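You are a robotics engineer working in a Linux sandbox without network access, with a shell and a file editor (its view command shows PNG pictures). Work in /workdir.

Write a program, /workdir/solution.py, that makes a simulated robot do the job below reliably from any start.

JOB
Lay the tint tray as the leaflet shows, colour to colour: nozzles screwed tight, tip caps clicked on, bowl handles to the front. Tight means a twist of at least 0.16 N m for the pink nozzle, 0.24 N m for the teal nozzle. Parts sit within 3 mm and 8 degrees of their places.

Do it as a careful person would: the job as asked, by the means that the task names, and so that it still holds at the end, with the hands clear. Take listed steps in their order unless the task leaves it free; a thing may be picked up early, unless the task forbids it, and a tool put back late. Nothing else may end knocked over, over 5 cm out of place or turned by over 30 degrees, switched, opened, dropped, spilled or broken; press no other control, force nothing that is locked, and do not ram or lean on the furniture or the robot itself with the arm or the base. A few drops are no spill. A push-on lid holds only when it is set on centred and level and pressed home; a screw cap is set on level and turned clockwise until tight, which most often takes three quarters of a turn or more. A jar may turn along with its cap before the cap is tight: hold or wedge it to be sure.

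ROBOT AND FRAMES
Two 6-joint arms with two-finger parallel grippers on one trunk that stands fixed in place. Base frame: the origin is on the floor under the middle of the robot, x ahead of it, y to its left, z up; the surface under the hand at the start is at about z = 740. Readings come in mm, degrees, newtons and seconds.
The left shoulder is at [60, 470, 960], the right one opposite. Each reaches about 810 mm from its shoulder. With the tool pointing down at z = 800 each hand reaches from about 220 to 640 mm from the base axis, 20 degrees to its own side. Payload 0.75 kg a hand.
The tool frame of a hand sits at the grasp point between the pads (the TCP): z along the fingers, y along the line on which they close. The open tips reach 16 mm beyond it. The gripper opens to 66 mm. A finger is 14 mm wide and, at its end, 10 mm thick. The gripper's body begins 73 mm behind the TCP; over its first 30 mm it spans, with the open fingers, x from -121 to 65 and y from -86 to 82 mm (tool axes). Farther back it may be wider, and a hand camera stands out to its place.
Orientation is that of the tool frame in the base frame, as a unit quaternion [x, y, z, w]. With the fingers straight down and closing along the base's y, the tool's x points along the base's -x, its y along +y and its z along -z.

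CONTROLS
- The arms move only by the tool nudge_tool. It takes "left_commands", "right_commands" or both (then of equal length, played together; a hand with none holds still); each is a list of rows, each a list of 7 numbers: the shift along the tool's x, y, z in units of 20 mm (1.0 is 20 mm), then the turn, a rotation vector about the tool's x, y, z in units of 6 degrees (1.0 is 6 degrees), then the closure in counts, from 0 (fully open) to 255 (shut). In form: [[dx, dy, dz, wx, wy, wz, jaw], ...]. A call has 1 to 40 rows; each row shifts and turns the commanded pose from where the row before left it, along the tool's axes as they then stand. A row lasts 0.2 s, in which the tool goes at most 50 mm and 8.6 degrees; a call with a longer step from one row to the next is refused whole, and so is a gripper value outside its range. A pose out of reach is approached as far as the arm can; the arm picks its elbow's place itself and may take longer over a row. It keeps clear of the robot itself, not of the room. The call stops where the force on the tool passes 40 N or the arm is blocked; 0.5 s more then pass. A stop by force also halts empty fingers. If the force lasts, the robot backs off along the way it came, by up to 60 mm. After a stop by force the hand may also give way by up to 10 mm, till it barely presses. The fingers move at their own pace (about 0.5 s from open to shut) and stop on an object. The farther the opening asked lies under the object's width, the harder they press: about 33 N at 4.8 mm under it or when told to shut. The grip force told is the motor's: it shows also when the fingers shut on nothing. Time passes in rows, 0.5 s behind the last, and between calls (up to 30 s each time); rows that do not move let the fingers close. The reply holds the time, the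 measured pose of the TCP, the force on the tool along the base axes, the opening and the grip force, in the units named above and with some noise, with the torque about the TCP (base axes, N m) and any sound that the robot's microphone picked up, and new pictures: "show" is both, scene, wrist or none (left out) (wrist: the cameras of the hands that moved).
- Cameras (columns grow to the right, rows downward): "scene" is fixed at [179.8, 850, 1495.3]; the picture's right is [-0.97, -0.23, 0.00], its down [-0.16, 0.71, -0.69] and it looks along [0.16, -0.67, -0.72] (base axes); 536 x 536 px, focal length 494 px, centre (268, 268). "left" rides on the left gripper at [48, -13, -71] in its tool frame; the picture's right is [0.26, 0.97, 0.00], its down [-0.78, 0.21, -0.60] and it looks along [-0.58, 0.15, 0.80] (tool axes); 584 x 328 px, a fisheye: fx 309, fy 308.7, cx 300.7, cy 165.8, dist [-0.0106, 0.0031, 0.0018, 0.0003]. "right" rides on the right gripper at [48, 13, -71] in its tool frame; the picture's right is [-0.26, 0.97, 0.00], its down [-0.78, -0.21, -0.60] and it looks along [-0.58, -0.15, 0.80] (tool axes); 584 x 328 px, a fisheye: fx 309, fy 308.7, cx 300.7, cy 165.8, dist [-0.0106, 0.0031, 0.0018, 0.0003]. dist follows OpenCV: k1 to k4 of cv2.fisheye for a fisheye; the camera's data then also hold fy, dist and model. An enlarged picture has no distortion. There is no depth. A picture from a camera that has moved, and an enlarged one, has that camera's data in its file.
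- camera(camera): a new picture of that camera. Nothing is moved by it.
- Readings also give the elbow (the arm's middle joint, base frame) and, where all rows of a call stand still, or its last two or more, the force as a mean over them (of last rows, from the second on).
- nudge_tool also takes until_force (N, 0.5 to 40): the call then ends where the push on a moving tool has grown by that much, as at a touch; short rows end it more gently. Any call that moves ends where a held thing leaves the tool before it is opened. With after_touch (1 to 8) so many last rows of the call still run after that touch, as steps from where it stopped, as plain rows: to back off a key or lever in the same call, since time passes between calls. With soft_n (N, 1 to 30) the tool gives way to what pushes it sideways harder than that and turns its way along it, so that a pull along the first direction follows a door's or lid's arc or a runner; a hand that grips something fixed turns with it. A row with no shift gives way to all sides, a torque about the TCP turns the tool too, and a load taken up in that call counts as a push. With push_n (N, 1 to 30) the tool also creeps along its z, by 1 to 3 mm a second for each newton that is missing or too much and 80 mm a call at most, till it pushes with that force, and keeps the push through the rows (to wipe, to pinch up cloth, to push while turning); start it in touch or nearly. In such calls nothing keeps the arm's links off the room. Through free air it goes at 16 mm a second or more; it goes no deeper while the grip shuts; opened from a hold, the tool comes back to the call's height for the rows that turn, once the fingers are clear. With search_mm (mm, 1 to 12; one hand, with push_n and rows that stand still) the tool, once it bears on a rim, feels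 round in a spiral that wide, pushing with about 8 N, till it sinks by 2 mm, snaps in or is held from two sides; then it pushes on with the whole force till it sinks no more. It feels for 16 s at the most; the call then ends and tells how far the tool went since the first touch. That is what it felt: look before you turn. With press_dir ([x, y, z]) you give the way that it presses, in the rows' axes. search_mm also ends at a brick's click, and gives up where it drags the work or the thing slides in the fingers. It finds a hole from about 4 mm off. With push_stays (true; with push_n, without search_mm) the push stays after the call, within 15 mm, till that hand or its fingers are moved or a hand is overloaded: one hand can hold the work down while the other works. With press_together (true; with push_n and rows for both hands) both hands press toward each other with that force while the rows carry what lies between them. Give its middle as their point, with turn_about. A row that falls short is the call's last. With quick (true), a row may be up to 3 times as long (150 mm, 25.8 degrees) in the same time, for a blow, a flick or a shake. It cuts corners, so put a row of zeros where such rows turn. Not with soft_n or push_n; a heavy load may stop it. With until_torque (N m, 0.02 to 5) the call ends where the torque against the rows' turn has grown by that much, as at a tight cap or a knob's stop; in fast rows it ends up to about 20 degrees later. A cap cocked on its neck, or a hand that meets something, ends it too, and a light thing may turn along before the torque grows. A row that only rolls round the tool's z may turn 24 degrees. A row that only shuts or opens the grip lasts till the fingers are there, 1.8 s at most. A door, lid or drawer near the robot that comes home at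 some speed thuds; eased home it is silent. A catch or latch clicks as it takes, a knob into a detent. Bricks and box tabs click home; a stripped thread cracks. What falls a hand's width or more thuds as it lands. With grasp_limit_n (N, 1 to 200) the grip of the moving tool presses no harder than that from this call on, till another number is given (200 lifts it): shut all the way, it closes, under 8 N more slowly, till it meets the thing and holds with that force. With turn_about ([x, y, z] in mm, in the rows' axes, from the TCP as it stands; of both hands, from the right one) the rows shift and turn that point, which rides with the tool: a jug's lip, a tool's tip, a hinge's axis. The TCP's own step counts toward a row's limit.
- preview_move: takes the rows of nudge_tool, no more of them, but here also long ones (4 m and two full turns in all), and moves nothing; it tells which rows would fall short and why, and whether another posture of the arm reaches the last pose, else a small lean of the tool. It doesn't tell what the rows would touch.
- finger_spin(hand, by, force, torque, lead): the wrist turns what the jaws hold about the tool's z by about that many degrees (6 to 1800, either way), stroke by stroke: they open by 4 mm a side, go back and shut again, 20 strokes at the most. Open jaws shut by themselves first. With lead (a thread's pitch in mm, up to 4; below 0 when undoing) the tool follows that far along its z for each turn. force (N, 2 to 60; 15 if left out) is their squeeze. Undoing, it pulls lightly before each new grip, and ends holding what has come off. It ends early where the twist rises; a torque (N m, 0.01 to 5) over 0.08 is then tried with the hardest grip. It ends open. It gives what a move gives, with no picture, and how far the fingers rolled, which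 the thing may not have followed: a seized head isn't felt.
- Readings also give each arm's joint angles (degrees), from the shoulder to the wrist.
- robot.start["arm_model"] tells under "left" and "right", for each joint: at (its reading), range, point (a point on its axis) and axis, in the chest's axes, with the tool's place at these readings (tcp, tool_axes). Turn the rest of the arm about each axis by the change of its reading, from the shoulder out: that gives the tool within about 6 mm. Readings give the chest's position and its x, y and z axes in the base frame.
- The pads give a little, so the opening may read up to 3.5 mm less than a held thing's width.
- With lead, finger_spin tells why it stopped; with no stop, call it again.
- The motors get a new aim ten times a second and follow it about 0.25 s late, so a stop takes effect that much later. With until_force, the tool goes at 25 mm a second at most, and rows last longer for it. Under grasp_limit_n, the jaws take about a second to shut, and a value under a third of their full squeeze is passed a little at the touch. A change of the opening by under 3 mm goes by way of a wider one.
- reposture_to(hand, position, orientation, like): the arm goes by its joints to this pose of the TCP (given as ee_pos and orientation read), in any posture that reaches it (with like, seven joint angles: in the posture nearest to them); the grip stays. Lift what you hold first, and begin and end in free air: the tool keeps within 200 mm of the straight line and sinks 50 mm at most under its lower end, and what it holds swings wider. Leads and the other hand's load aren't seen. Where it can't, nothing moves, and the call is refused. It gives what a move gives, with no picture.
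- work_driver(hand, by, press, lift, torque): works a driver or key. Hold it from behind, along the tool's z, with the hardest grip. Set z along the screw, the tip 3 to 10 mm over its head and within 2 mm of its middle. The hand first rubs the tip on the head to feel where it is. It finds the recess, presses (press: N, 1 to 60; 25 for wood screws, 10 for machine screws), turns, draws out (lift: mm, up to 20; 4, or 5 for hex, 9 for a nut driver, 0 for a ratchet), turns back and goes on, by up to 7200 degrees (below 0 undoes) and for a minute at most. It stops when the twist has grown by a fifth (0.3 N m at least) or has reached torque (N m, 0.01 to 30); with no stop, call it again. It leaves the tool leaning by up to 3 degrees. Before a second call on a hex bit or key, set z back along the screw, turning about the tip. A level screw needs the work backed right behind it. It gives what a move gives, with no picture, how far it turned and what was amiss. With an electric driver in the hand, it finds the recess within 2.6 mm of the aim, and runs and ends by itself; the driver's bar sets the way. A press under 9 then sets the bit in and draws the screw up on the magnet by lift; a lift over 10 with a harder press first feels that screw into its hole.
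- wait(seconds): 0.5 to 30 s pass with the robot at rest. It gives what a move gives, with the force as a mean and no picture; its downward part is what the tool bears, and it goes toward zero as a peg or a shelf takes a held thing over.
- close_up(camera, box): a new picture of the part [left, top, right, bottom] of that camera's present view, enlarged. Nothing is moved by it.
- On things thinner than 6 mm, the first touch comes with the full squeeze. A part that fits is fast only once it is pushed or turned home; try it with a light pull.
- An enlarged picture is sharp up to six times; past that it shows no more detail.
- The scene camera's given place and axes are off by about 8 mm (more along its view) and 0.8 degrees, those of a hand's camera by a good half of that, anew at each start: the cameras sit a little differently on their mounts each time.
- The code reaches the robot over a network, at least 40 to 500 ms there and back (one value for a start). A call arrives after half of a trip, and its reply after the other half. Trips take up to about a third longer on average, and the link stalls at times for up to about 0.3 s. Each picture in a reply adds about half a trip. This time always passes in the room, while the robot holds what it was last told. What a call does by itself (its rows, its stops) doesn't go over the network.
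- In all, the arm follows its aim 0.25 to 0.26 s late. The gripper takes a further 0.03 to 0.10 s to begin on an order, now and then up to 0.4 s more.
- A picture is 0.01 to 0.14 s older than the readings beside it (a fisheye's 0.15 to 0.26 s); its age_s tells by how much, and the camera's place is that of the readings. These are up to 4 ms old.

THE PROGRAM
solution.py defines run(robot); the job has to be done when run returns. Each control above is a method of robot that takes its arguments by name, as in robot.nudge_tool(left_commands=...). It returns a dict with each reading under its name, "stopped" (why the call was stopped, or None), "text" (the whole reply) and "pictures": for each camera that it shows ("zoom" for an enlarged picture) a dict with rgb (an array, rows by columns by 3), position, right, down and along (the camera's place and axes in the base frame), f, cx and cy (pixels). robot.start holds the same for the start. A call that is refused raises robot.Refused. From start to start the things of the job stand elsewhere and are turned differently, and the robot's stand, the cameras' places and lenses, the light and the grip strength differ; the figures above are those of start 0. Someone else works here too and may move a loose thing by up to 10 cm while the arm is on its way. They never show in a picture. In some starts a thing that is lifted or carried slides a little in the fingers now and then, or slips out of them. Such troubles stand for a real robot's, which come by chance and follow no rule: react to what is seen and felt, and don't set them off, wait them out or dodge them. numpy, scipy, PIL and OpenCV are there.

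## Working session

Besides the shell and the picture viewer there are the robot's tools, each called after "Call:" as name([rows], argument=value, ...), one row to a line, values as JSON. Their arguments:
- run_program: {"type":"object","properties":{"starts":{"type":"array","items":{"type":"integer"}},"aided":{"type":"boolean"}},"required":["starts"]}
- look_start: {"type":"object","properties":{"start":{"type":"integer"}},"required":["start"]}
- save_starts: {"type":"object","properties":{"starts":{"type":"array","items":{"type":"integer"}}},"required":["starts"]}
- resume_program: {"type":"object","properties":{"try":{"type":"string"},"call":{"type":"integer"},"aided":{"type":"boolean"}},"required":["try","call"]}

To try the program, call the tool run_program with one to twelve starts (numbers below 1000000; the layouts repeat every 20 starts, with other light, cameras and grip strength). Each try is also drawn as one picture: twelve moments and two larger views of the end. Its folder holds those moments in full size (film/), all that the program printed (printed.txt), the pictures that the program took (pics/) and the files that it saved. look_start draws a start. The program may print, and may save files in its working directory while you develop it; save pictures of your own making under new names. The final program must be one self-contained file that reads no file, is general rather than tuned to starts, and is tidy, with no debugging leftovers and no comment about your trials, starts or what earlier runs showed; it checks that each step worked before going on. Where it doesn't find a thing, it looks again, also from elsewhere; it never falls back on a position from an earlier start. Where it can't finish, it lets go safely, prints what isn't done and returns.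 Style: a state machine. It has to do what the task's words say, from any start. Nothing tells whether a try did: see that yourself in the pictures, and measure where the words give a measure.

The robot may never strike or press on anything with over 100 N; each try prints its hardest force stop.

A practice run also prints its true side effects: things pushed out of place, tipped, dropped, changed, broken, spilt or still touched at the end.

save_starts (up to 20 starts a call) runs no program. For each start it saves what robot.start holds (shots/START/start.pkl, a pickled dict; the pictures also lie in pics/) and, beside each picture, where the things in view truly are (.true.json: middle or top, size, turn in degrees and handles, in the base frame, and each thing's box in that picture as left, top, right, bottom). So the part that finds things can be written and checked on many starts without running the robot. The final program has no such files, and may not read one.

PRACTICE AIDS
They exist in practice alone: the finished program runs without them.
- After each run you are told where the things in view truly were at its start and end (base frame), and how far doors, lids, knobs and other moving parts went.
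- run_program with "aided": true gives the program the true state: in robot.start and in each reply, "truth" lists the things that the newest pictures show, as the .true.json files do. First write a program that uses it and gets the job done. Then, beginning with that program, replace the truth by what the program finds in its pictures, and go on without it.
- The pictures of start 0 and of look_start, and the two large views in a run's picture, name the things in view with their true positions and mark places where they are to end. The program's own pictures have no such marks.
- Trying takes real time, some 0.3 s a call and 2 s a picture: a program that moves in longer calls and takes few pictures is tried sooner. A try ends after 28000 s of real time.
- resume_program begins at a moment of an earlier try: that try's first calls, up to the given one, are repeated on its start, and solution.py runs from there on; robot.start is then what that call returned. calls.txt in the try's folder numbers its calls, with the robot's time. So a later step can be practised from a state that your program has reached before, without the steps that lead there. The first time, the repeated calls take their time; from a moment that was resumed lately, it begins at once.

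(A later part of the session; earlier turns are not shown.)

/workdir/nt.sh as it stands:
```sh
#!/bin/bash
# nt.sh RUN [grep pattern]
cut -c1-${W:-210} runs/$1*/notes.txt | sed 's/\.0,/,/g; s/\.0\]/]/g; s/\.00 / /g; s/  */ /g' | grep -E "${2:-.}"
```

```bash
cd /workdir && cat rg.sh p4.py dbg.py ck.py; ./rg.sh 038_start21 190 240 'cand|find|weak' | cut -c1-220 | head -90
```

```text
#!/bin/bash
# rg.sh RUN FROM TO [exclude regex]
W=${W:-170} ./nt.sh $1 | awk -F'[][ ]' -v a=$2 -v b=$3 '$2>=a && $2<=b' | grep -vE "${4:-zzz}" | sed "s/np.int64//g; s/ [0-9]*s\]/]/; s/tilt true/tt/; s/doubt/d/; s/^\[//"
import sys,numpy as np,lib0 as S,dbg,ck,lay
def explain(room,p):
    for arm in room.arms:
        res=[];near=[]
        for gi,g in enumerate(p.kind.grips):
            for a in g.angles:
                tool=p.pose@S.turn(z=a)@g.pose
                if tool[2,2]>.1 or abs(tool[2,1])>.65: continue
                Q=S.approach(arm.side,tool,32)
                if np.isnan(Q).any(): continue
                m=np.minimum(Q-S.JOINT_LOW,S.JOINT_HIGH-Q).min(axis=0)
                w=min(dbg.why(S,room,arm,q,round(g.opening),[p]) for q in Q)
                (res if m.min()>0 else near).append((round(float(w[0]),1),w[1],gi,a,'j%d %.0f'%(m.argmin(),m.min())))
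        print('  ',arm.side,len(res),*sorted(res)[::-1][:3],'\n      beyond',len(near),*sorted([n for n in near if n[0]>-3],key=lambda n:-float(n[4].split()[1]))[:3])
if __name__=='__main__':
  for run,call,name in zip(*[iter(sys.argv[1:])]*3):
    room,by,c=ck.room_at(S,run,int(call));p=by[name];st=int(run.split('start')[1])%20
    print('==',run,name,p.centre().round(),p.pose[:3,2].round(2),'corner',room.corner.round(),lay.corner(lay.truths(st)),'tray',room.tray.pose[:2,3].round());explain(room,p)
import numpy as np,collections
HN=['fingA','fingB','rail','wrist','cam','bracket'];BN=['platform','table','shelf','shelftop','leaflet','trayfloor']
def why(S,room,arm,q,gap,without,alone=True):
    pose,c=S.arm_balls(arm.side,q);r=S.BALL_RADII;out=[]
    boxes=room.boxes()
    def bd(P,k):
        b=np.abs(S.carry(boxes[k][0],P))-boxes[k][1];return np.linalg.norm(np.maximum(b,0),axis=1)+np.minimum(b.max(1),0)
    for n,pc,m in zip(HN,S.hand_shape(arm.side,gap),[0,0,4,4,4,4]):
        P=S.carry(pose,np.r_[pc.skin(24),pc.points])
        for k in range(len(boxes)): out.append((bd(P,k).min()-m,n+'-'+BN[k]))
        for t in room.things():
            if t not in without and t.grip is None: out.append((pc.distance(S.carry(S.invert(pose),t.points())).min()-m,n+'-'+t.name))
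    for k in range(len(boxes)): out.append(((bd(c,k)-r).min(),'link-'+BN[k]))
    sp=room.space(arm,without,alone)
    out.append((sp.clearance(q,gap)+.01,'other'))
    return min(out)
def station(S,room,part,pose,spins=(0,),socketed=False):
    lift=(part.kind.sink if socketed else 10)+22
    wo=[part]+([room.base_of(part)] if part.kind in(S.NOZZLE,S.CAP) and socketed else [])
    for arm in room.arms:
        for gi,g in enumerate(part.kind.grips):
            res=[]
            for a in sorted({(a+s)%360 for a in g.angles for s in spins}):
                tool=pose@S.turn(z=a)@g.pose;Q=[S.posture(arm.side,t) for t in(tool,tool@S.shift(z=-45),S.shift(z=lift)@tool)]
                if any(q is None for q in Q): continue
                w=min(why(S,room,arm,q,round(g.opening),wo) for q in Q);res.append((round(w[0],1),w[1],a))
            if res: print('   ',arm.side,gi,round(S.angle_between(g.pose[:3,2],-S.UP)),len(res),[(float(a),b,c) for a,b,c in sorted(res)[::-1][:2]])
import pickle,numpy as np,lay
def room_at(S,run,call):
    C=pickle.load(open(f'/workdir/runs/{run}/checkpoints.pkl','rb'));k=max(k for k in C if k<=call);c=C[k]
    room=S.Room();room.corner=c['corner'];by={t.name:t for t in [room.tray,room.rest]+room.parts}
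    for n,d in c['things'].items(): vars(by[n]).update(d)
    room.arms=[lay.A(S,'left'),lay.A(S,'right')]
    return room,by,c
190] fit teal bottle OK n [78] sup 0.84 moved [ 1.09 -0.23 -0.37] 0.2deg d 0.9 err [3.79 1.19 0.82] tt 0 mine 0.0
196] miss [ 0.01 -0.03 -0.08] 24
197] gap 41.50
201] swivel 87 0.99
201] fit teal bottle OK n [87] sup 0.99 moved [-0.03 0.02 0.02] 0.1deg d 1.2 err [ 2.6 3.41 40.48] tt 2 mine 177.4
201] squints [0, np.float64(1.0956985100474634), np.float64(1.101943779307156)]
201] STATE place teal bottle
201] TROUBLE the teal bottle sits askew in the fingers 
201] STATE recover teal bottle
212] fit tray OK n [ 9 30 0] sup 0.95 moved [ 0.3 -0.09 -0.01] 0.2deg d 2.9 err [ 4.85 0.78 -0.12] tt 0 mine 0.3
212] fit teal tube OK n [34 0 0] sup 0.71 moved [ 0.05 0. -0.1 ] 0.8deg d 2.7 err [5.18 1.78 0.23] tt 94 mine 94.5
212] STATE choose teal bottle
212] STATE plan teal bottle
212] PLAN teal bottle [('right', 27, (0), 11.8, array([ 125., -194., 22.])), ('left', 26, (155), 8, 'F')]
212] STATE place teal bottle
214] fit teal bottle OK n [60] sup 1 moved [ 0.04 0.01 -0.03] 0.2deg d 0.7 err [ -9. -36.1 1.33] tt 91 mine 90.4
214] fit tray OK n [67] sup 0.94 moved [0.27 0.59 0.11] 0.2deg d 1.4 err [ 5.11 1.37 -0.01] tt 0 mine 0.1
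214] fit teal nozzle OK n [25] sup 1 moved [-0.07 0.2 -0.14] 0.1deg d 1.3 err [4.53 0.21 0.13] tt 0 mine 0.1
214] fit teal tube OK n [35] sup 0.83 moved [-0.4 0.01 -0.22] 3.7deg d 2.2 err [4.78 1.79 0. ] tt 94 mine 94.7
214] fit pink brush OK n [25] sup 0.74 moved [0.61 0.55 0.12] 0.3deg d 3.4 err [ 4.8 -0.93 0.65] tt 90 mine 90.2
214] fit teal brush DENIED n [0] sup 0 moved [0. 0. 0.] 0.0deg d 11.0 err [4.42 2.09 0.39] tt 90 mine 90.3
214] fit teal brush DENIED n [0] sup 0 moved [0. 0. 0.] 0.0deg d 28.9 err [4.42 2.09 0.39] tt 90 mine 90.3
214] TROUBLE the teal brush is not where it was 
214] STATE recover teal bottle
220] fit tray OK n [108 71] sup 0.90 moved [-0.62 -0.43 -0.18] 0.1deg d 1.7 err [ 4.5 0.94 -0.19] tt 0 mine 0.1
220] STATE choose teal bottle
220] STATE plan teal bottle
220] PLAN teal bottle [('right', 27, (0), 14.1, array([ 125., -194., 22.])), ('left', 26, (155), 8.1, 'F')]
220] STATE place teal bottle
222] fit teal bottle OK n [60] sup 1 moved [0.19 0.81 0.33] 4.8deg d 2.0 err [-10.19 -35.3 4.27] tt 86 mine 94.9
222] fit tray OK n [60] sup 0.95 moved [0.47 0.43 0.13] 0.1deg d 1.4 err [ 4.96 1.37 -0.05] tt 0 mine 0.1
222] fit teal nozzle OK n [20] sup 1 moved [-0.03 -0.14 -0.07] 0.1deg d 1.3 err [4.5 0.07 0.06] tt 0 mine 0.2
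222] fit teal tube OK n [36] sup 0.86 moved [-0.43 -0.26 -0.21] 0.8deg d 2.2 err [ 4.35 1.53 -0.2 ] tt 94 mine 94.7
222] fit pink brush OK n [31] sup 0.91 moved [0.1 0.35 0.03] 0.3deg d 2.5 err [ 4.9 -0.58 0.68] tt 90 mine 90.1
222] fit teal brush DENIED n [0] sup 0 moved [0. 0. 0.] 0.0deg d 11.0 err [4.42 2.09 0.39] tt 90 mine 90.3
222] fit teal brush DENIED n [0] sup 0 moved [0. 0. 0.] 0.0deg d 28.9 err [4.42 2.09 0.39] tt 90 mine 90.3
222] TROUBLE the teal brush is not where it was 
222] STATE recover teal bottle
228] fit tray OK n [112 73] sup 0.90 moved [-0.27 -0.31 -0.15] 0.1deg d 1.7 err [ 4.7 1.06 -0.21] tt 0 mine 0.1
228] seated? teal brush 0 0.00
228] STATE choose teal bottle
228] STATE plan teal bottle
228] PLAN teal bottle []
228] TROUBLE there is no way to carry the teal bottle 
228] STATE recover teal bottle
235] fit tray OK n [ 0 23 72] sup 0.74 moved [ 0.52 -0.31 0.18] 0.1deg d 1.7 err [ 5.22 0.75 -0.03] tt 0 mine 0.1
235] fit teal nozzle OK n [9 0 5] sup 1 moved [0.06 0.22 0.13] 0.0deg d 2.0 err [4.57 0.29 0.2 ] tt 0 mine 0.2
235] fit pink tube OK n [ 0 38 0] sup 1 moved [-0.26 -0.01 -0.1 ] 1.7deg d 2.9 err [4.21 1.86 0.57] tt 94 mine 94.6
235] seated? teal brush 2 0.11
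235] STATE choose teal bottle
235] STATE plan teal bottle
235] PLAN teal bottle []
235] TROUBLE there is no way to carry the teal bottle 
235] STATE recover teal bottle
```

```bash
cd /workdir && cat src/h_sight.py src/k_scout.py
```

```text
# ---------------------------------------------------------------- looking at things

TRAY_CORNERS = np.array([[x, y, z] for x in (-82, 92) for y in (-150, 150) for z in (FLOOR, 40)])


class Sight:
    """Measures where things are: with the hand cameras, and with the scene camera for a second opinion."""

    def __init__(self, robot, room):
        self.robot, self.room = robot, room
        self.scene = View(robot.start["pictures"]["scene"])

    def blockers(self, view, subject):
        """All else that the view shows, as patches."""
        poses = {thing: view.tool @ thing.grip if thing is view.load and thing.grip is not None else thing.pose
                 for thing in self.room.things() if thing is not subject}
        return sum((patches(view, pose, thing.pieces, view.scale_at(pose[:3, 3])) for thing, pose in poses.items()), view.fingers)

    def freedom(self, thing, off):
        """The axes in which a thing may be out of its believed pose by about `off`, and how far in each."""
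        if thing.grip is not None:
            shares = [0.5, 0.0, 0.5, 1.5, 2.5, 3.0] if thing.kind is BOWL else [1.0, 0.0, 1.0, 1.5, 2.5, 1.0]
            return thing.pose @ invert(thing.grip) @ shift(4, 0, 10), np.array(shares) * off + [0, 2.5, 0, 0, 0, 0]
        if thing.seated:
            return thing.pose, [off, off, off / 2, off / 2, off / 2, 0.0 if thing.kind in ROUND else 3.0 + 2.0 * off]
        level = shift(*thing.centre()) @ turn(z=heading(thing.pose[:3, 2]))
        if thing.propped:
            return level, [off, off, off, 8.0, 2.0 * off, 2.0 * off]
        if abs(thing.pose[2, 2]) < 0.7:
            return level, [off, off, 1.2, {TUBE: 8.0, BRUSH: 3.0}.get(thing.kind, 0.0), 1.0 if thing.kind is BRUSH else 1.5, 2.0 * off]
        return level, [off, off, 1.0, 0.5, 0.5, 0.0 if thing.kind in ROUND else off * (0.5 if thing is self.room.tray else 2.0)]

    def fit(self, thing, views, off=2.5, start=None):
        about, spread = self.freedom(thing, off)
        first = float(np.clip(2.0 * off * max(view.scale_at(thing.centre()) for view in views), 8, 36))
        reaches = [3.0] * 3 if start else np.geomspace(first, 3.0, 5).round().tolist() + [3.0]
        return Fit(views, thing.pieces, thing.pose, spread, about, reaches, [self.blockers(view, thing) for view in views], start)

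    def refit(self, thing, views, off=2.5, start=None):
        """Fits the thing to the views, and takes that for its pose if the fit is good."""
        fit = self.fit(thing, views, off, start)
        if fit.good:
            if thing.grip is not None:
                thing.grip = thing.grip @ invert(thing.pose) @ fit.pose
            self.room.move(thing, fit.pose)
        return fit

    def confirm(self, thing, views, off=3.0):
        """Whether the thing may still be about where it is believed to be; it is followed there."""
        return not (self.refit(thing, views, off).denied and self.refit(thing, views, 8.0).denied)

    def follow_grip(self, part, view):
        """Follows a held part where it has slid in the fingers; else hardly moves it along the line of sight."""
        starts = [self.fit(part, [view], off) for off in (1.0, 2.5, 6.0)]
        still = max((self.fit(part, [view], 0.25, start) for start in starts[:2]), key=lambda fit: fit.count)
        slid = max((self.fit(part, [view], 4.0, start) for start in starts[1:]), key=lambda fit: fit.count)
        if slid.count > 1.15 * still.count + 5 and slid.support > 0.55:
            return self.refit(part, [view], 4.0, slid)
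        if still.denied and self.follow_swivel(part, view):
            return self.refit(part, [view], 2.5)
        return self.refit(part, [view], 0.25, still)

    def follow_swivel(self, part, view):
        """Whether a held part is seen to have swivelled far between the pads; it is given that pose."""
        grip, pose, fits = part.grip, part.pose, {}
        for angle in range(20, 360, 20):
            part.grip = shift(4, 0, 10) @ turn(y=angle) @ shift(-4, 0, -10) @ grip
            part.pose = view.tool @ part.grip
            fits[angle] = self.fit(part, [view], 4.0)
        best = max(fits.values(), key=lambda fit: fit.count * fit.support)
        seen = best.count >= 18 and best.support > 0.7
        note('  swivel', best.count, best.support)
        part.grip, part.pose = (invert(view.tool) @ best.pose, best.pose) if seen else (grip, pose)
        return seen

    def viewpoints(self, arm, target, distances, leans, aside=0.0):
        """Free postures from which the arm's camera has the target in sight, clear of its fingers."""
        router = Router(self.room, arm, alone=True)
        ray = unit(arm.mount[:3, :3] @ [aside, -0.15, 1.0])
        for distance, lean, yaw in itertools.product(distances, leans, range(0, 360, 20)):
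            pose = pointing((0, 0, 0), yaw, lean)
            pose[:3, 3] = target - pose[:3, :3] @ (arm.mount[:3, 3] + ray * distance)
            q = posture(arm.side, pose)
            sight_line = np.linspace(carry(pose, arm.mount[:3, 3]), target, 12)[:8]
            easy = q is not None and q[2] > STRETCHED - 10 and strain(q) < 1.5
            if easy and router.passes([q], 25.0, CRUISE) and router.space.off_furniture(sight_line).min() > 25:
                yield q

    def seek_tray(self, view, spread):
        """The tray's fit in a view whose camera may be off by `spread`; None if it isn't seen well."""
        tray = self.room.tray
        rough = find_tray(view, tray.pose[:3, 3], 70)
        if rough is None:
            return None
        fit = Fit([view], tray.pieces, match_roughly(view, rough, tray.pieces, 30), spread, view.pose, (14, 10, 7, 4, 3, 3))
        return fit if fit.support > 0.5 and fit.count > 120 else None

    def sight_tray(self, arm):
        """Looks at the tray and keeps its pose as the hand camera sees it."""
        view = arm.look(carry(self.room.tray.pose, TRAY_CORNERS))
        fit = self.seek_tray(view, [30, 30, 30, 10, 10, 10])
        if fit:
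            doubt = np.linalg.inv(fit.information[:6, :6] + 1e-6 * np.eye(6)) + np.diag([0.3] * 3 + [0.06] * 3) ** 2
            arm.sightings.append((arm.angles, invert(view.pose) @ fit.pose, np.linalg.cholesky(np.linalg.inv(doubt)).T))

    def overlook(self, points, span):
        """An enlarged picture from the scene camera."""
        return View(self.robot.close_up(camera="scene", box=self.scene.box_around(points, span))["pictures"]["zoom"], self.scene.pose)

    def place_scene_camera(self):
        tray = self.room.tray
        view = self.overlook(carry(tray.pose, TRAY_CORNERS), 440.0)
        fit = self.seek_tray(view, [15, 15, 25, 1.5, 1.5, 1.5])
        note('scene', fit and (fit.count, fit.support, step_of(invert(view.pose) @ tray.pose @ invert(fit.pose) @ view.pose)))
        if fit:
            self.scene.pose = tray.pose @ invert(fit.pose) @ view.pose

    def cross_check(self, part, view, socket):
        """Fits a held part to the hand's view and to the scene camera's, which is tied to the tray round this socket."""
        tray, second = self.room.tray, self.overlook(np.r_[part.points(), socket[:3, 3] + ring(50, 0)], 240.0)
        tie = Fit([second], tray.pieces, tray.pose, [5, 5, 0, 0, 0, 1], socket, (14, 10, 7, 4, 3, 3), [self.blockers(second, tray)])
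        note('  tie', tie.count, tie.support, tie.x[:6])
        if not tie.good:
            return False
        second.pose, second.doubt, view.doubt = tray.pose @ invert(tie.pose) @ second.pose, 0.3, 1.5
        fit = Fit([view, second], part.pieces, part.pose, [2.5, 2.5, 2.5, 3, 3, 4], part.pose @ invert(part.grip), (16, 11, 8, 5, 3, 3),
                  [self.blockers(one, part) for one in (view, second)])
        note('  cross', fit.found, fit.expected, 'foot moved', fit.pose[:3, 3] - part.pose[:3, 3], 'hand off', fit.x[6:9], 'doubt', fit.doubt_at([0, 0, 0]), versus(part), versus(part, fit.pose))
        seen = fit.found[1] > max(25, 0.35 * fit.expected[1])
        if seen:
            part.grip, part.pose = part.grip @ invert(part.pose) @ fit.pose, fit.pose
        return seen

    def calibrate(self):
        """Fits the joints' offsets, the cameras' mounts and the tray's pose to all sightings of the tray."""
        arms, guess = self.room.arms, self.room.tray.pose
        spread = np.r_[np.tile([3, 2, 2, 5, 3, 4, 4, 4, 4, 0.3, 0.3, 0.3], len(arms)), 30, 30, 10]

        def tray_at(x):
            return shift(*guess[:2, 3] + x[-3:-1], TABLE) @ turn(z=heading(guess[:3, 0]) + x[-1])

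        def misses(x):
            found = [x / spread]
            for k, arm in enumerate(arms):
                mount = arm.given_mount @ step(x[12 * k + 6:12 * k + 12])
                for angles, seen, weight in arm.sightings:
                    camera = forward(arm.side, angles + x[12 * k:12 * k + 6]) @ mount
                    found.append(weight @ step_of(invert(camera) @ tray_at(x) @ invert(seen)))
            return np.concatenate(found)

        x = least_squares(misses, np.zeros(len(spread)), loss="soft_l1", f_scale=2.0, x_scale=spread).x
        for k, arm in enumerate(arms):
            arm.offset = x[12 * k:12 * k + 6]
            arm.mount = arm.given_mount @ step(x[12 * k + 6:12 * k + 12])
        self.room.tray.pose = tray_at(x)


def spread_out(items, count, key):
    """So many of the items, as unlike each other as may be."""
    keys, chosen = np.array([key(item) for item in items]), [0]
    while len(chosen) < min(count, len(items)):
        chosen.append(int(cdist(keys, keys[chosen]).min(axis=1).argmax()))
    return [items[k] for k in chosen] if items else []


# ---------------------------------------------------------------- looking round the table

WORK_AREA = np.array([390.0, 130.0, TABLE])


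class Scout:
    """Takes the hand cameras round the table. Each tour is made from other places than the one before."""

    def __init__(self, room, sight, hands):
        self.room, self.sight, self.hands = room, sight, hands
        self.finder = Finder(room, sight)
        self.tours = 0

    def tour(self, arm, postures, count, key=None):
        """Stops the arm in so many of these postures, as unlike each other as may be."""
        self.tours += 1
        first = 7 * self.tours % max(len(postures), 1)
        stops = spread_out(postures[first:] + postures[:first], count, key or (lambda q: (forward(arm.side, q) @ arm.mount)[:3, 3]))
        for q in sorted(stops, key=lambda q: q[5], reverse=bool(arm.q[5] > 0)):
            try:
                self.hands.go(arm, forward(arm.side, q))
            except NoWay:
                continue
            if not arm.load and arm.opening < OPEN:
                arm.set_fingers(OPEN)
            yield

    def views_of(self, target, radius, count=2):
        """Pictures of the ground round the target, taken by the arm that has it handiest; one with a load can't make way."""
        arms = [arm for arm in self.room.arms if arm.load] or self.room.arms
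        for arm in sorted(arms, key=lambda arm: norm(target - SHOULDER[arm.side])):
            leans = range(-30, 80 if arm.load else 40, 20)
            postures = list(self.sight.viewpoints(arm, target, np.array([1.45, 1.7, 2.0, 2.4]) * radius, leans))
            if len(postures) > 3:
                break
        easiest = min(map(strain, postures), default=0.0)
        postures = [q for q in postures if strain(q) < easiest + 0.5]
        views = [arm.look(target + ring(radius, 0), doubt=1.5) for _ in self.tour(arm, postures, count)]
        return views or [arm.look(target + ring(radius, 0), doubt=1.5)]

    def find_tray(self):
        """Looks for the tray from well above the table."""
        arm = self.room.arms[0]
        postures = [q for q in self.sight.viewpoints(arm, WORK_AREA, (400, 450), (-20, 0)) if forward(arm.side, q)[1, 3] > 150]
        for _ in self.tour(arm, postures, 5):
            pose = find_tray(arm.look(WORK_AREA + ring(300, 0)), WORK_AREA, 220)
            if pose is not None:
                self.room.move(self.room.tray, pose)
                return
        raise Trouble("the tray is not to be seen")

    def calibrate(self, arm):
        """Sights the tray from many postures, which tell the arm's offsets."""
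        postures = list(self.sight.viewpoints(arm, carry(self.room.tray.pose, [10, 0, 20]), (270, 330, 390), (-20, 0, 20, 40)))
        for count in (7, 4, 4):
            for _ in self.tour(arm, postures, count, lambda q: q / [20, 20, 20, 30, 25, 70]):
                self.sight.sight_tray(arm)
            if len(arm.sightings) >= 6:
                self.sight.calibrate()
                note('calibrated', arm.side, len(arm.sightings), arm.offset, versus(self.room.tray))
                return
        raise Trouble("the %s hand does not see the tray well" % arm.side)

    def find_corner(self):
        """Looks for the corner of the table, beside which the shelf stands."""
        arm, target = self.room.arms[0], self.room.tray.pose[:3, 3] + [-60, -300, 0]
        postures = [q for q in self.sight.viewpoints(arm, target, (380, 440, 500), (-20, 0, 20, 35))
                    if (forward(arm.side, q) @ arm.mount)[0, 3] > max(target[0] - 80, 220)]
        corner = find_corner([arm.look(target + ring(240, 0)) for _ in self.tour(arm, postures, 3)], self.room.tray.pose)
        note('corner', len(postures), corner)
        if corner is None:
            raise Trouble("the corner of the table is not to be seen")
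        self.room.corner = corner

    def survey(self):
        """Looks all round the tray for the parts whose place is not known."""
        targets = [carry(self.room.tray.pose @ turn(z=angle), [270, 0, 15]) for angle in (-100, -50, 0, 50, 100)]
        views = [view for target in targets for view in self.views_of(target, 210.0)]
        self.finder.find(views, PLAIN_PASSES + ((0.72, True),))

    def look_closer(self, part):
        """Looks from nearer by at what was most like a lost part."""
        if part in self.finder.hints:
            self.finder.find_anyhow(self.views_of(self.finder.hints.pop(part)[1], 140.0, 4))

    def look_again(self, place):
        """Looks round this place: follows the things that have moved a little and searches for those that are gone."""
        room, sight = self.room, self.sight
        views = self.views_of(np.r_[place[:2], TABLE + 15], 180.0, 3)
        if sight.refit(room.tray, views, 3.0).denied:
            self.find_tray()
            sight.refit(room.tray, self.views_of(room.tray.centre(), 180.0, 2), 6.0)
        for part in room.parts:
            if part.pose is not None and part.grip is None:
                fit = sight.refit(part, views, 3.0)
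                if fit.denied or fit.expected.sum() >= 16 and fit.support < 0.55 and not part.seated:
                    room.forget(part)
        self.finder.find_anyhow(views)
```

```bash
cd /workdir && ./rg.sh 038_start21 178 201 'zzz' | cut -c1-200 | tail -22; echo; ./rg.sh 038_start28 400 520 'cand|find|weak|miss' | cut -c1-190 | head -100
```

```text
179] fit teal bottle OK n [45] sup 1 moved [0.68 0.92 0.15] 0.1deg d 1.2 err [4.34 1.17 0.64] tt 0 mine 0.1
179] fit pink nozzle weak n [0] sup 0 moved [-0. 0. 0.] 0.0deg d 4.4 err [5.12 0.87 0.34] tt 0 mine 0.1
179] fit teal nozzle weak n [0] sup 0 moved [0. 0. 0.] 0.0deg d 4.4 err [4.61 0.01 0.27] tt 0 mine 0.1
179] fit pink tip cap weak n [0] sup 0 moved [ 0. -0. 0.] 0.0deg d 4.4 err [4.97 0.74 0.18] tt 0 mine 0.0
179] fit teal tip cap weak n [0] sup 0 moved [0. 0. 0.] 0.0deg d 4.4 err [4.92 0.75 0.12] tt 0 mine 0.0
179] fit teal tube weak n [0] sup 0 moved [0. 0. 0.] 0.0deg d 7.8 err [5.13 1.78 0.33] tt 94 mine 94.9
181] fit teal bottle OK n [128] sup 0.97 moved [-1.64 0.26 0.55] 0.2deg d 0.5 err [2.7 1.43 1.19] tt 0 mine 0.2
190] fit teal bottle OK n [78] sup 0.84 moved [ 1.09 -0.23 -0.37] 0.2deg d 0.9 err [3.79 1.19 0.82] tt 0 mine 0.0
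196] miss [ 0.01 -0.03 -0.08] 24
197] gap 41.50
201] swivel 87 0.99
201] fit teal bottle OK n [87] sup 0.99 moved [-0.03 0.02 0.02] 0.1deg d 1.2 err [ 2.6 3.41 40.48] tt 2 mine 177.4
201] squints [0, np.float64(1.0956985100474634), np.float64(1.101943779307156)]
201] STATE place teal bottle
201] TROUBLE the teal bottle sits askew in the fingers 
201] STATE recover teal bottle

403] fit teal tip cap OK n [18] sup 0.58 moved [-0.51 0.15 0.1 ] 0.1deg d 0.3 err [-1.06 0.99 -2.74] tt 0 mine 0.1
403] squints [0, np.float64(0.12551077076052145), np.float64(0.12011029347941093), np.float64(0.15007551385779422), np.float64(0.6020851016358909)]
403] STATE place teal tip cap
406] fit teal tip cap OK n [17] sup 0.65 moved [-0.12 -0.16 0.06] 0.1deg d 0.4 err [ 1. -1.37 -3.1 ] tt 1 mine 0.5
406] fit tray OK n [140] sup 0.86 moved [ 0.97 -1.72 0.18] 0.3deg d 0.7 err [-0.2 -0.11 1.07] tt 0 mine 0.2
406] fit pink brush OK n [94] sup 1 moved [ 0.98 -1.65 0.18] 0.5deg d 1.8 err [-0.21 -2.29 0.15] tt 90 mine 90.8
406] fit teal brush OK n [60] sup 0.85 moved [ 1.2 -1.06 -0.07] 0.7deg d 2.5 err [ 0.22 1.7 -0.05] tt 90 mine 91.1
407] fit teal tip cap OK n [26] sup 0.60 moved [-0.12 -0.2 0.12] 0.1deg d 0.3 err [ 0.79 -1.36 -2.9 ] tt 1 mine 0.6
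408] fit tray OK n [161] sup 0.77 moved [ 0.12 0.22 -0.19] 0.1deg d 0.7 err [-0.09 0.11 0.88] tt 0 mine 0.3
408] fit teal nozzle OK n [19] sup 1 moved [-0. 0.21 -0.01] 0.1deg d 0.4 err [-0.27 0.04 0.91] tt 0 mine 0.3
411] fit teal tip cap OK n [20] sup 0.56 moved [ 0.04 -0.02 0.04] 0.1deg d 0.3 err [ 0.52 -1.58 -2.76] tt 1 mine 0.5
411] fit teal nozzle OK n [19] sup 0.95 moved [-0.34 0.3 -0.04] 0.1deg d 0.4 err [-0.61 0.34 0.87] tt 0 mine 0.2
417] pushed [ 3.2 -3.7 11.6] [367.95 170.86 905.73]
418] HOP 0 0 height -2.39
419] text: heard: snap
419] pressed [-0. -0. -8.] [-4.7 3.4 10.1] [367.45 171.06 904.64]
425] fit tray OK n [163] sup 0.77 moved [-0.16 0.08 -0.17] 0.1deg d 0.7 err [-0.25 0.18 0.71] tt 0 mine 0.3
426] fit teal tip cap OK n [14] sup 1 moved [ 0.15 0.17 -0.02] 0.0deg d 0.6 err [-0.38 0.66 -0.39] tt 0 mine 0.2
426] placed teal tip cap True 0.00
426] STATE choose teal tip cap
426] STATE plan pink tip cap
426] PLAN pink tip cap []
426] TROUBLE there is no way to carry the pink tip cap 
426] STATE recover pink tip cap
434] fit tray OK n [85 38 97] sup 0.92 moved [ 0.44 1.06 -0.14] 0.3deg d 1.5 err [0.19 1.25 0.57] tt 0 mine 0.1
434] fit pink tip cap OK n [16 16 16] sup 1 moved [ 1.02 0.93 -0.25] 0.1deg d 1.7 err [ 0.44 1.22 -0.65] tt 0 mine 179.9
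434] fit pink tube OK n [22 41 61] sup 0.87 moved [ 1.68 0.85 -0.18] 1.1deg d 1.7 err [-0.39 0.98 0.17] tt 94 mine 94.4
434] fit teal tube OK n [42 45 51] sup 0.95 moved [ 1.91 0.93 -0.05] 4.5deg d 1.7 err [-0.26 1.74 0. ] tt 94 mine 94.6
434] fit pink brush OK n [ 0 27 0] sup 1 moved [-0.07 0.94 0.22] 0.5deg d 4.7 err [-0.28 -1.35 0.37] tt 90 mine 90.5
434] fit teal brush OK n [16 43 2] sup 0.95 moved [0.69 0.95 0.27] 0.9deg d 2.6 err [0.91 2.65 0.22] tt 90 mine 90.5
434] STATE choose pink tip cap
434] STATE plan pink tip cap
434] PLAN pink tip cap []
434] TROUBLE there is no way to carry the pink tip cap 
434] STATE recover pink tip cap
440] fit tray OK n [ 98 37 126] sup 0.92 moved [-0.36 0.22 -0.02] 0.1deg d 1.5 err [-0.17 1.47 0.55] tt 0 mine 0.0
440] fit pink tip cap OK n [16 16 16] sup 1 moved [ 0.06 0.35 -0.22] 0.0deg d 1.7 err [ 0.5 1.57 -0.87] tt 0 mine 179.8
440] fit pink tube OK n [62 42 37] sup 0.89 moved [-0.03 0.02 -0.09] 0.7deg d 1.7 err [-0.41 1. 0.08] tt 94 mine 94.4
440] fit teal tube OK n [51 46 53] sup 0.96 moved [0.06 0.16 0.08] 0.3deg d 1.7 err [-0.2 1.9 0.09] tt 94 mine 94.7
440] fit pink brush OK n [ 0 27 0] sup 1 moved [0.09 0.15 0.03] 0.2deg d 4.7 err [-0.19 -1.21 0.4 ] tt 90 mine 90.3
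440] fit teal brush OK n [ 0 44 0] sup 0.96 moved [-0.06 0.15 0. ] 0.4deg d 4.2 err [0.85 2.8 0.23] tt 90 mine 90.3
440] STATE choose pink tip cap
440] STATE plan pink tube
440] PLAN pink tube [('left', 53, (135), 14.5, array([ 145., -220., 16.])), ('left', 2, (0), 4.3, 'F')]
440] STATE pick pink tube
443] fit pink tube OK n [53] sup 1 moved [-1.52 -0.61 0.01] 0.4deg d 1.9 err [-1.94 0.39 0.09] tt 94 mine 94.1
443] fit teal tube OK n [59] sup 1 moved [-1.21 -0.9 -0.12] 0.8deg d 1.9 err [-1.41 1.01 -0.03] tt 94 mine 94.4
445] fit pink tube OK n [40] sup 0.95 moved [ 0.85 -0.5 0.82] 8.2deg d 1.9 err [-1.08 -0.11 0.91] tt 94 mine 94.4
450] fit pink tube OK n [45] sup 0.94 moved [0.21 0.3 0.77] 1.5deg d 1.8 err [-0.87 0.18 1.67] tt 94 mine 95.2
460] gap 16.50
464] fit pink tube OK n [59] sup 1 moved [ 4.7 -1.62 5.12] 5.9deg d 2.1 err [1.77 0.35 3.98] tt 93 mine 94.0
464] STATE place pink tube
464] TROUBLE the pink tube sits askew in the fingers 
464] STATE recover pink tube
475] fit tray OK n [65 57 0] sup 0.97 moved [-0.71 -1.6 -0.11] 0.1deg d 1.8 err [-0.87 -0.13 0.45] tt 0 mine 0.2
475] fit pink tip cap OK n [16 16 15] sup 0.98 moved [-1.02 -1.61 0.1 ] 0.0deg d 1.6 err [-0.52 -0.04 -0.78] tt 0 mine 179.8
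475] fit teal tube OK n [20 3 36] sup 1 moved [ 0.5 -0.89 0.58] 4.0deg d 2.3 err [-0.91 0.12 0.55] tt 94 mine 94.4
475] STATE choose pink tube
475] STATE plan pink tube
475] PLAN pink tube []
475] TROUBLE there is no way to carry the pink tube 
475] STATE recover pink tube
482] fit tray OK n [12 21 19] sup 0.87 moved [-0.05 0.24 0.19] 0.2deg d 2.1 err [-0.93 0.11 0.64] tt 0 mine 0.2
482] fit pink tip cap OK n [15 9 16] sup 0.98 moved [-0.28 0.02 0.12] 0.0deg d 1.6 err [-0.8 -0.02 -0.65] tt 0 mine 179.8
482] STATE choose pink tube
482] STATE plan pink tube
482] PLAN pink tube []
482] TROUBLE there is no way to carry the pink tube 
482] STATE recover pink tube
489] fit tray OK n [107 169 74] sup 0.96 moved [ 0.42 0.44 -0.36] 0.1deg d 1.4 err [-0.51 0.55 0.28] tt 0 mine 0.3
489] fit teal bottle OK n [ 0 10 20] sup 1 moved [ 0.15 0.61 -0.15] 0.6deg d 2.9 err [-0.63 -0.15 -0.16] tt 0 mine 0.5
489] fit pink nozzle OK n [10 0 0] sup 1 moved [-0.71 0.28 0.07] 0.0deg d 2.5 err [-0.2 0.87 0.02] tt 0 mine 0.4
489] fit teal tube OK n [30 0 27] sup 0.92 moved [ 0.01 0.68 -0.25] 3.2deg d 2.3 err [-0.9 0.8 0.3] tt 94 mine 94.7
489] STATE choose pink tube
489] STATE plan pink tube
489] PLAN pink tube []
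489] TROUBLE there is no way to carry the pink tube 
489] STATE recover pink tube
496] fit tray OK n [114 140 115] sup 0.97 moved [-0.5 -0.34 -0.26] 0.5deg d 1.4 err [-1. 0.2 0.02] tt 0 mine 0.7
496] fit teal bottle OK n [28 0 0] sup 1 moved [0.04 0.06 0.05] 0.5deg d 2.9 err [-1.06 -0.08 -0.09] tt 0 mine 1.3
496] fit pink tip cap OK n [ 4 14 0] sup 1 moved [-0.22 -0.22 -0.09] 0.0deg d 2.0 err [-1.03 -0.24 -0.74] tt 0 mine 179.8
496] fit teal tube OK n [ 1 41 46] sup 1 moved [-0.38 -1.03 -0.06] 0.3deg d 2.1 err [-1.27 -0.24 0.24] tt 94 mine 94.5
496] STATE choose pink tube
496] STATE plan pink tube
496] PLAN pink tube [('left', 68, (0), 4.9, array([ 4., -122., 33.]))]
496] STATE place pink tube
498] swivel 31 1.00
498] fit pink tube OK n [31] sup 1 moved [-0.23 -0.24 0.27] 0.3deg d 2.5 err [-6.12 -6.28 8. ] tt 126 mine 126.9
500] swivel 66 0.88
500] fit pink tube OK n [63] sup 0.85 moved [0.03 0. 0.01] 0.5deg d 2.1 err [-8.24 -7.11 6.9 ] tt 116 mine 116.0
501] fit tray OK n [247] sup 0.91 moved [ 0.29 -1.04 0.13] 0.3deg d 0.2 err [-0.72 -0.83 0.15] tt 0 mine 0.5
501] fit tray OK n [128] sup 0.82 moved [-0.03 -0.02 -0.12] 0.2deg d 0.4 err [-0.75 -0.86 0.03] tt 0 mine 0.5
501] TROUBLE the pink tube sits askew in the fingers 
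501] STATE recover pink tube
512] fit tray OK n [163 123 205] sup 0.94 moved [0. 1.44 0.08] 0.3deg d 1.4 err [-0.75 0.58 0.11] tt 0 mine 0.3
512] fit pink bottle OK n [ 0 30 32] sup 1 moved [-0.68 1.05 0.24] 0.4deg d 2.3 err [-0.5 0.89 -0.19] tt 0 mine 0.5
512] fit teal bottle OK n [ 0 13 0] sup 0.87 moved [ 0.11 0.5 -0.11] 0.3deg d 3.2 err [-0.66 0.45 -0.47] tt 0 mine 1.0
512] fit pink nozzle OK n [ 0 25 17] sup 1 moved [ 0.82 -0.99 0.24] 0.2deg d 2.0 err [-0.56 1.15 0.29] tt 0 mine 0.3
512] fit pink tip cap OK n [ 0 0 16] sup 1 moved [-0.42 1.3 -0.17] 0.0deg d 2.5 err [-1.45 1.06 -0.91] tt 0 mine 179.8
512] fit teal tube OK n [ 0 20 0] sup 1 moved [ 0.01 0.5 -0.19] 1.0deg d 3.4 err [-1.26 0.26 0.05] tt 94 mine 94.7
```

```bash
cd /workdir && cat src/d_parts.py src/i_find.py
```

```text
# ---------------------------------------------------------------- the parts and the ways to hold them

OPEN = 66.0
ALL_ROUND = tuple(range(0, 360, 15))
EITHER_WAY = (0, 180)


class Grip:
    """A way to hold a part: the tool's pose in the part's frame, to be turned about its axis by one of `angles`."""

    def __init__(self, pose, width, angles, cost, room=16.0):
        self.pose, self.width, self.angles, self.cost = pose, width, angles, cost
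        self.opening = min(OPEN, width + room)


def grips_across(height, past, width, leans, angles=ALL_ROUND, cost=0.0, pad=4.0, room=16.0):
    """Grips across the part's axis at this height, the tips reaching `past` it and coming with so much `room`.

    A lean of 0 is from the top; above 0 the camera is on the side of the part's foot.
    """
    return [Grip(pointing((0, 0, height), 0, lean) @ shift(-pad, 0, past - FINGERTIP), width, angles,
                 cost + min(abs(lean), 90) / 90, room) for lean in leans]


def rim_grips():
    wall = shift(51.0, 0, 42.5)
    return [Grip(wall @ turn(y=tilt) @ pointing((0, 0, 0), yaw, lean) @ shift(-0.5, 0, -8), 3.0, ALL_ROUND[3:-2], abs(lean) / 60)
            for tilt in (16,) for yaw in (90, -90) for lean in (-15, 0, 15, 30)]


def lying(height, pitch=0.0, at=0.0):
    """The pose of a part on its side, head along x, with the point `at` on its axis `height` over the ground."""
    return shift(z=height) @ turn(y=90 + pitch) @ shift(z=-at)


@dataclasses.dataclass(eq=False)
class Kind:
    """What the pink and the teal part of one kind share."""

    name: str
    shape: object
    grips: list
    period: int  # the least turn about its axis after which it is the same
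    spin: float  # its turn in its place
    sink: float  # how deep it goes into or onto its place
    play: float  # by how much it may miss its place and still go in
    rests: list  # the poses in which it stays on level ground
    perch: object = None  # the pose in which it lies across a bowl's ring


UPRIGHT = np.eye(4)
SIDELONG = (55, 65, 75, 90, 105, 120, 135, -60, -75, -90, -105, -120, -135)
ASKEW = (0, 15, 165)
ROLLED = (0, 10, 20, 30, 40, 140, 150, 160, 170)
BOTTLE = Kind("bottle", bottle_shape,
              grips_across(72, 11, 44, (0, 15, 30, 45) + SIDELONG) + grips_across(72, 11, 44, (-15,), cost=0.6)
              + grips_across(107, 7, 23, (45, 55, 60, 65, 70, 75, 80, -60, -75), (0, 5, 10), 2.0),
              15, 0, 25, 2.5, [UPRIGHT, lying(22, at=60)])
NOZZLE = Kind("nozzle", nozzle_shape,
              grips_across(10.5, 8, 31, (-15, 0, 15, 30), pad=2.5) + grips_across(11.5, 6, 31, (40, 50), cost=0.3)
              + grips_across(9, 7, 31, SIDELONG, cost=0.6),
              15, 0, 14, 1.0, [UPRIGHT, lying(15.5, at=15), lying(15.5, 23, at=17)])
CAP = Kind("tip cap", cap_shape,
           grips_across(11, 7, 12, (-15, 0, 15, 30, 40, 50)) + grips_across(9, 5, 12, (135, 150, 165), cost=0.6)
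           + grips_across(10, 3.5, 12, (65, 75, 90, 105, 120, -60, -75, -90, -120), cost=0.6)
           + grips_across(10, 2.0, 12, (55, 65, 80, 100, 125, 135, -55, -65, -80, -100, -125, -135), cost=1.8, room=10),
           15, 0, 12, 1.5, [UPRIGHT, lying(6, at=9), shift(z=18) @ turn(x=180)])
TUBE = Kind("tube", tube_shape,
            grips_across(52, 7, 28, SIDELONG, EITHER_WAY, 0.1) + grips_across(66, 6, 30, SIDELONG[:4], EITHER_WAY, 0.2)
            + grips_across(45, 3.5, 27, SIDELONG, ASKEW, 0.7) + grips_across(98, 10, 34, (0, 15, 30, 45), EITHER_WAY)
            + grips_across(11, 4, 18, (60, 75, 90, 105, 120, -60, -75, -90, -105, -120), cost=1.0)
            + grips_across(11, 2.5, 18, (60, 70, 80, 90, 105, 120, -60, -75, -90, -105, -120), cost=1.8, room=11)
            + grips_across(45, 2.5, 27, SIDELONG, ROLLED[::2] + (30, 150), 1.8, room=11),
            180, 90, 18, 1.8, [lying(10.3, 5, at=60)], lying(8.6, 6.4, at=60))
BRUSH = Kind("brush", brush_shape,
             grips_across(96, 6.5, 6.7, SIDELONG[:7], cost=0.6) + grips_across(96, 6.5, 6.7, SIDELONG[7:])
             + grips_across(96, 6.5, 6.7, (-50,), (0, 15, 30, 150, 165))
             + grips_across(157, 8, 39, (0, 15, 30), EITHER_WAY) + grips_across(157, 4, 39, (40, 50, -45, -55), EITHER_WAY, 0.3)
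             + grips_across(120, 6.5, 11.5, SIDELONG[:7], EITHER_WAY, 0.9) + grips_across(120, 6.5, 11.5, SIDELONG[7:], EITHER_WAY, 0.3)
             + grips_across(96, 1.8, 6.7, (60, 75, 90, -60, -75), EITHER_WAY, 1.3)
             + grips_across(96, 4, 6.7, (60, 70, 80, 90, -50, -60, -70), ROLLED, 1.5, room=11)
             + grips_across(40, 6.5, 6.7, SIDELONG, ASKEW, 1.0),
             180, 0, 45, 2.0, [lying(13.5, at=107), lying(3.4, at=107)], lying(3.4, at=107))
BOWL = Kind("bowl", bowl_shape, rim_grips(), 360, 180, 11, 2.5, [UPRIGHT])
ROUND = (BOTTLE, NOZZLE, CAP)
LEAFLET = (BOTTLE, NOZZLE, CAP, TUBE, BRUSH, BOWL)


class Thing:
    """A thing and where it is believed to be; `grip` is its pose in the frame of the tool that holds it.

    It is `seated` in a socket or on a part, `fast` once screwed tight or clicked on, `propped` where it
    lies on an edge. `penalties` count against the grips that have failed on it, `balks` against the one
    it is held in.
    """

    def __init__(self, name, pieces, kind=None, colour=PLAIN):
        self.name, self.pieces, self.kind, self.colour = name, pieces, kind, colour
        self.skin = np.concatenate([piece.skin(5.0) for piece in pieces])
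        self.middle = (self.skin.min(axis=0) + self.skin.max(axis=0)) / 2
        self.pose = self.grip = None
        self.former_poses = []
        self.seated = self.fast = self.propped = self.done = False
        self.penalties = collections.Counter()
        self.balks = 0

    def failures(self):
        return sum(self.penalties.values())

    def points(self, pose=None):
        return carry(self.pose if pose is None else pose, self.skin)

    def centre(self):
        return carry(self.pose, self.middle)


# ---------------------------------------------------------------- finding things

# The merit that is wanted in each pass, and whether it is for propped parts.
PLAIN_PASSES = ((0.84, False), (0.74, False), (0.66, False))


def find_tray(view, near, reach):
    """The tray's rough pose within `reach` of a place, from the pattern of its sockets; None if it isn't seen."""
    marks, colours = [], []
    for x, y, outer, _, _, top in SOCKETS.values():
        for colour in (PINK, TEAL):
            rim = ring(outer - 3, top - 5, x, y * colour)[::2 if outer > 20 else 8]
            middle = ring(outer - 22, FLOOR, x, y * colour)[::4] if outer > 30 else rim[:0]
            marks, colours = marks + [rim, middle], colours + [colour] * len(rim) + [-colour] * len(middle)
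    tint = np.pad(cv2.GaussianBlur(view.tint, (0, 0), 4.0 * view.scale_at(near))[1:-1, 1:-1], 1)
    places = near + np.array(list(itertools.product(range(-reach, reach, 6), range(-reach, reach, 6), [0.0])))
    found = []
    for yaw in range(-30, 31, 5):
        merit = sample(tint, view.project(places[:, None] + carry(turn(z=yaw), np.concatenate(marks)))) @ colours
        found.append((merit.max(), yaw, merit.argmax()))
    merit, yaw, k = max(found)
    return shift(*places[k]) @ turn(z=yaw) if merit > 25 else None


def find_corner(views, tray):
    """The table's near right corner: the first long, straight edges before the tray and to its right."""
    corner = []
    if len(views) < 2:
        return None
    for axis, offsets, stretch in ((0, np.arange(-104.0, -260, -1), (-340, -130)), (1, np.arange(-300.0, -520, -1), (-100, 200))):
        points = np.tile(tray[:3, 3], (len(offsets), 60, 1))
        points[..., axis] += offsets[:, None]
        points[..., 1 - axis] += np.linspace(*stretch, 60)
        slopes = []
        for view in views:
            pixels = view.project(points)
            colour = np.log(sample(view.rgb, pixels) + 15.0)
            slope = np.linalg.norm(gaussian_filter1d(colour, 1.5, axis=0, order=1), axis=2) * view.inside(pixels, 12.0)
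            sharp = maximum_filter1d(slope - median_filter(slope, (21, 1)), 5, axis=0)
            slopes.append(np.percentile(sharp, 25, axis=1))
        strength = gaussian_filter1d(np.minimum(np.sort(slopes, axis=0)[-2], 0.04), 4.0)
        peaks = (strength[1:-1] > strength[:-2]) & (strength[1:-1] >= strength[2:]) & (strength[1:-1] > 0.5 * strength.max())
        if not peaks.any():
            return None
        corner.append(tray[axis, 3] + offsets[1 + peaks.argmax()])
    return np.array(corner)


def paint(view, loops):
    """A mask of the picture's size with these convex outlines filled in turn, each with its value."""
    mask = np.zeros(view.tint.shape, np.uint8)
    for pixels, value in loops:
        cv2.fillConvexPoly(mask, cv2.convexHull((np.clip(pixels - 0.5, -2000, 2000) * 8).astype(np.int32)), value, shift=3)
    return mask


def coloured_pixels(view, pose, pieces):
    """The columns and rows in which a thing would show its colour."""
    to_camera = invert(view.pose) @ pose
    clouds = [(carry(to_camera, piece.points), int(piece.colour in (PINK, TEAL))) for piece in pieces]
    clouds.sort(key=lambda cloud: -norm(cloud[0].mean(axis=0)))
    found = cv2.findNonZero(paint(view, [(view.pixels(points), value) for points, value in clouds]))
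    return np.zeros((0, 2), int) if found is None else found[:, 0]


class Blobs:
    """The patches of one colour in a view that none of the known things accounts for; they may run over a low rim."""

    def __init__(self, view, colour, known):
        self.view = view
        grow = np.ones((int(2.5 * view.scale_at(view.on_level(view.size / 2, TABLE)[0])) * 2 + 1,) * 2, np.uint8)
        mask, (taken, low) = view.mask(colour), np.zeros((2,) + view.tint.shape, np.uint8)
        for patch in known:
            whole, *rims = [paint(view, [(pixels, 1)]) for _, pixels in patch.loops]
            cover = low if patch.piece in TRAY_RIM + BRUSH_REST else taken
            cover |= whole & ~np.all(rims, axis=0) if rims else whole
        self.free = (cv2.dilate(taken, grow) == 0) & (cv2.dilate(low, grow) <= mask)
        _, self.labels, stats, self.middles = cv2.connectedComponentsWithStats(mask * self.free)
        self.areas = stats[:, cv2.CC_STAT_AREA]

    def likeness(self, pixels):
        """How well these pixels coincide with the blobs that they meet, from 0 to 1; None if few are in sight."""
        columns, rows = pixels[self.view.inside(pixels, 1.0)].T
        labels = self.labels[rows, columns][self.free[rows, columns]]
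        if len(labels) < max(25, 0.45 * len(pixels)):
            return None
        shared = np.bincount(labels, minlength=len(self.areas))[1:]
        met = shared > 0.15 * np.minimum(self.areas[1:], len(labels))
        return shared[met].sum() / (len(labels) + (self.areas[1:] - shared)[met].sum())

    def guesses(self, part, room, rests):
        """Poses in which the part would explain one of the blobs."""
        view, coloured = self.view, np.concatenate([piece.points for piece in part.pieces if piece.colour == part.colour])
        middle = (coloured.min(axis=0) + coloured.max(axis=0)) / 2
        for label, rest in itertools.product(np.flatnonzero(self.areas[1:] > 40) + 1, rests):
            pose = shift(z=room.ground(view.on_level(self.middles[label], TABLE + 10)[0])) @ rest
            height = carry(pose, middle)[2]
            place = view.on_level(self.middles[label], height)[0]
            if not room.on_table(place):
                continue
            outline = view.on_level(np.argwhere(self.labels == label)[::5, ::-1], height)[:, :2]
            lengthwise, found = heading(np.linalg.eigh(np.cov(outline.T))[1][:, 1]), []
            for yaw in range(0, 360, 360 if part.kind in ROUND and abs(rest[2, 2]) > 0.99 else 15):
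                guess = shift(*place) @ turn(z=lengthwise + yaw) @ shift(*-carry(pose, middle)) @ pose
                pixels = coloured_pixels(view, guess, part.pieces)
                if not 0.45 < len(pixels) / self.areas[label] < 2.6:
                    break
                centre = pixels.mean(axis=0)
                likeness = self.likeness(pixels + np.round(self.middles[label] - centre).astype(int))
                found.append((likeness or 0.0, shift(*place - view.on_level(centre, height)[0]) @ guess))
            yield from [pose for likeness, pose in sorted(found, key=lambda guess: -guess[0])[:2] if likeness > 0.5]


class Finder:
    """Finds parts wherever they stand or lie, by their colours in several views."""

    def __init__(self, room, sight):
        self.room, self.sight = room, sight
        self.hints = {}

    def votes(self, part, poses, blobs):
        """The likeness in each view that has the part in sight, by view."""
        found = {}
        for k, (pose, some) in enumerate(zip(poses, blobs)):
            local = carry(invert(some.view.pose) @ pose, part.middle)
            if local[2] > 60 and some.view.inside(some.view.pixels(local), 12.0):
                found[k] = some.likeness(coloured_pixels(some.view, pose, part.pieces))
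        return {k: vote for k, vote in found.items() if vote is not None}

    def best_pose(self, part, blobs):
        """How surely the part is seen, from 0 to 1, and where."""
        rests = part.kind.rests
        if part.propped:
            middle = carry(rests[-1], part.middle)
            rests = [shift(*middle + UP * height) @ turn(y=pitch) @ shift(*-middle) @ rests[-1] for height in (8, 17) for pitch in (-12, 0, 12)]
        guesses = [(self.votes(part, [pose] * len(blobs), blobs), pose) for some in blobs for pose in some.guesses(part, self.room, rests)]
        tried, found = [], [(0.0, None)]
        for votes, pose in sorted(guesses, key=lambda guess: -sum(vote ** 2 - 0.1 for vote in guess[0].values())):
            ends = carry(pose, part.skin[[0, -1]] * ([0, 0, 1] if part.kind in ROUND else 1))
            if len(tried) == 5 or not votes or any(np.abs(ends - other).max() < 7 for other in tried):
                continue
            tried.append(ends)
            chosen = sorted(votes, key=votes.get)[-4:]
            part.pose = pose
            fit = self.sight.fit(part, [blobs[k].view for k in chosen], 6.0 if part.propped else 4.0)
            part.pose = None
            poses = [fit.seen_in(chosen.index(k)) if k in chosen else fit.pose for k in range(len(blobs))]
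            votes = sorted(self.votes(part, poses, blobs).values(), reverse=True)
            merit = 0.4 * np.mean((votes + [0.3, 0.3])[:2]) + 0.25 * np.mean(votes[:5] or [0.0]) + 0.35 * fit.support
            merit -= 2.0 * max(0.0, 0.6 - fit.support)
            found.append((merit + 0.07 * (fit.pose[2, 2] > 0.9) - 0.01 * abs(fit.x[2]) * (not part.propped), fit.pose))
            note('    cand', part.name, np.array(votes), 'sup %.2f' % fit.support, carry(fit.pose, part.middle), fit.pose[:3, 2])
        return max(found, key=lambda guess: guess[0])

    def find_seated(self, part, views):
        """Gives the part its pose if it is seen in its place, turned any way."""
        fits, part.seated, part.propped = [], True, False
        for spin in range(0, part.kind.period, 15):
            for height in (0, 5) if part.kind in (NOZZLE, CAP) else (0,):
                part.pose = self.room.seat_of(part) @ shift(z=height) @ turn(z=spin)
                fits.append(self.sight.fit(part, views, 1.5))
        best = max(fits, key=lambda fit: fit.count)
        note('  seated?', part.name, best.count, best.support)
        part.seated = best.count >= 25 and best.support > 0.7
        part.pose = best.pose if part.seated else None

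    def find(self, views, passes=PLAIN_PASSES):
        """Gives a pose to each part that lacks one and is seen in these views: first to those that are seen best."""
        for (wanted, propped), colour in itertools.product(passes, (PINK, TEAL)):
            blobs = None
            for part in reversed(self.room.parts):
                if part.pose is None and part.colour == colour:
                    blobs = blobs or [Blobs(view, colour, self.sight.blockers(view, None)) for view in views]
                    part.propped = propped
                    merit, pose = self.best_pose(part, blobs)
                    note('  find', part.name, wanted, merit)
                    if merit > wanted:
                        part.pose, part.fast, blobs = pose, False, None
                        self.hints.pop(part, None)
                    elif merit > self.hints.get(part, [0.35])[0]:
                        self.hints[part] = merit, carry(pose, part.middle)

    def find_anyhow(self, views):
        """As find, but also for parts that are in their places or lie propped on an edge."""
        for likely in (True, False):
            for part in self.room.parts:
                if part.pose is None and part.fast == likely and self.room.base_of(part).pose is not None:
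                    self.find_seated(part, views)
            self.find(views, PLAIN_PASSES if likely else ((0.72, True),))
```

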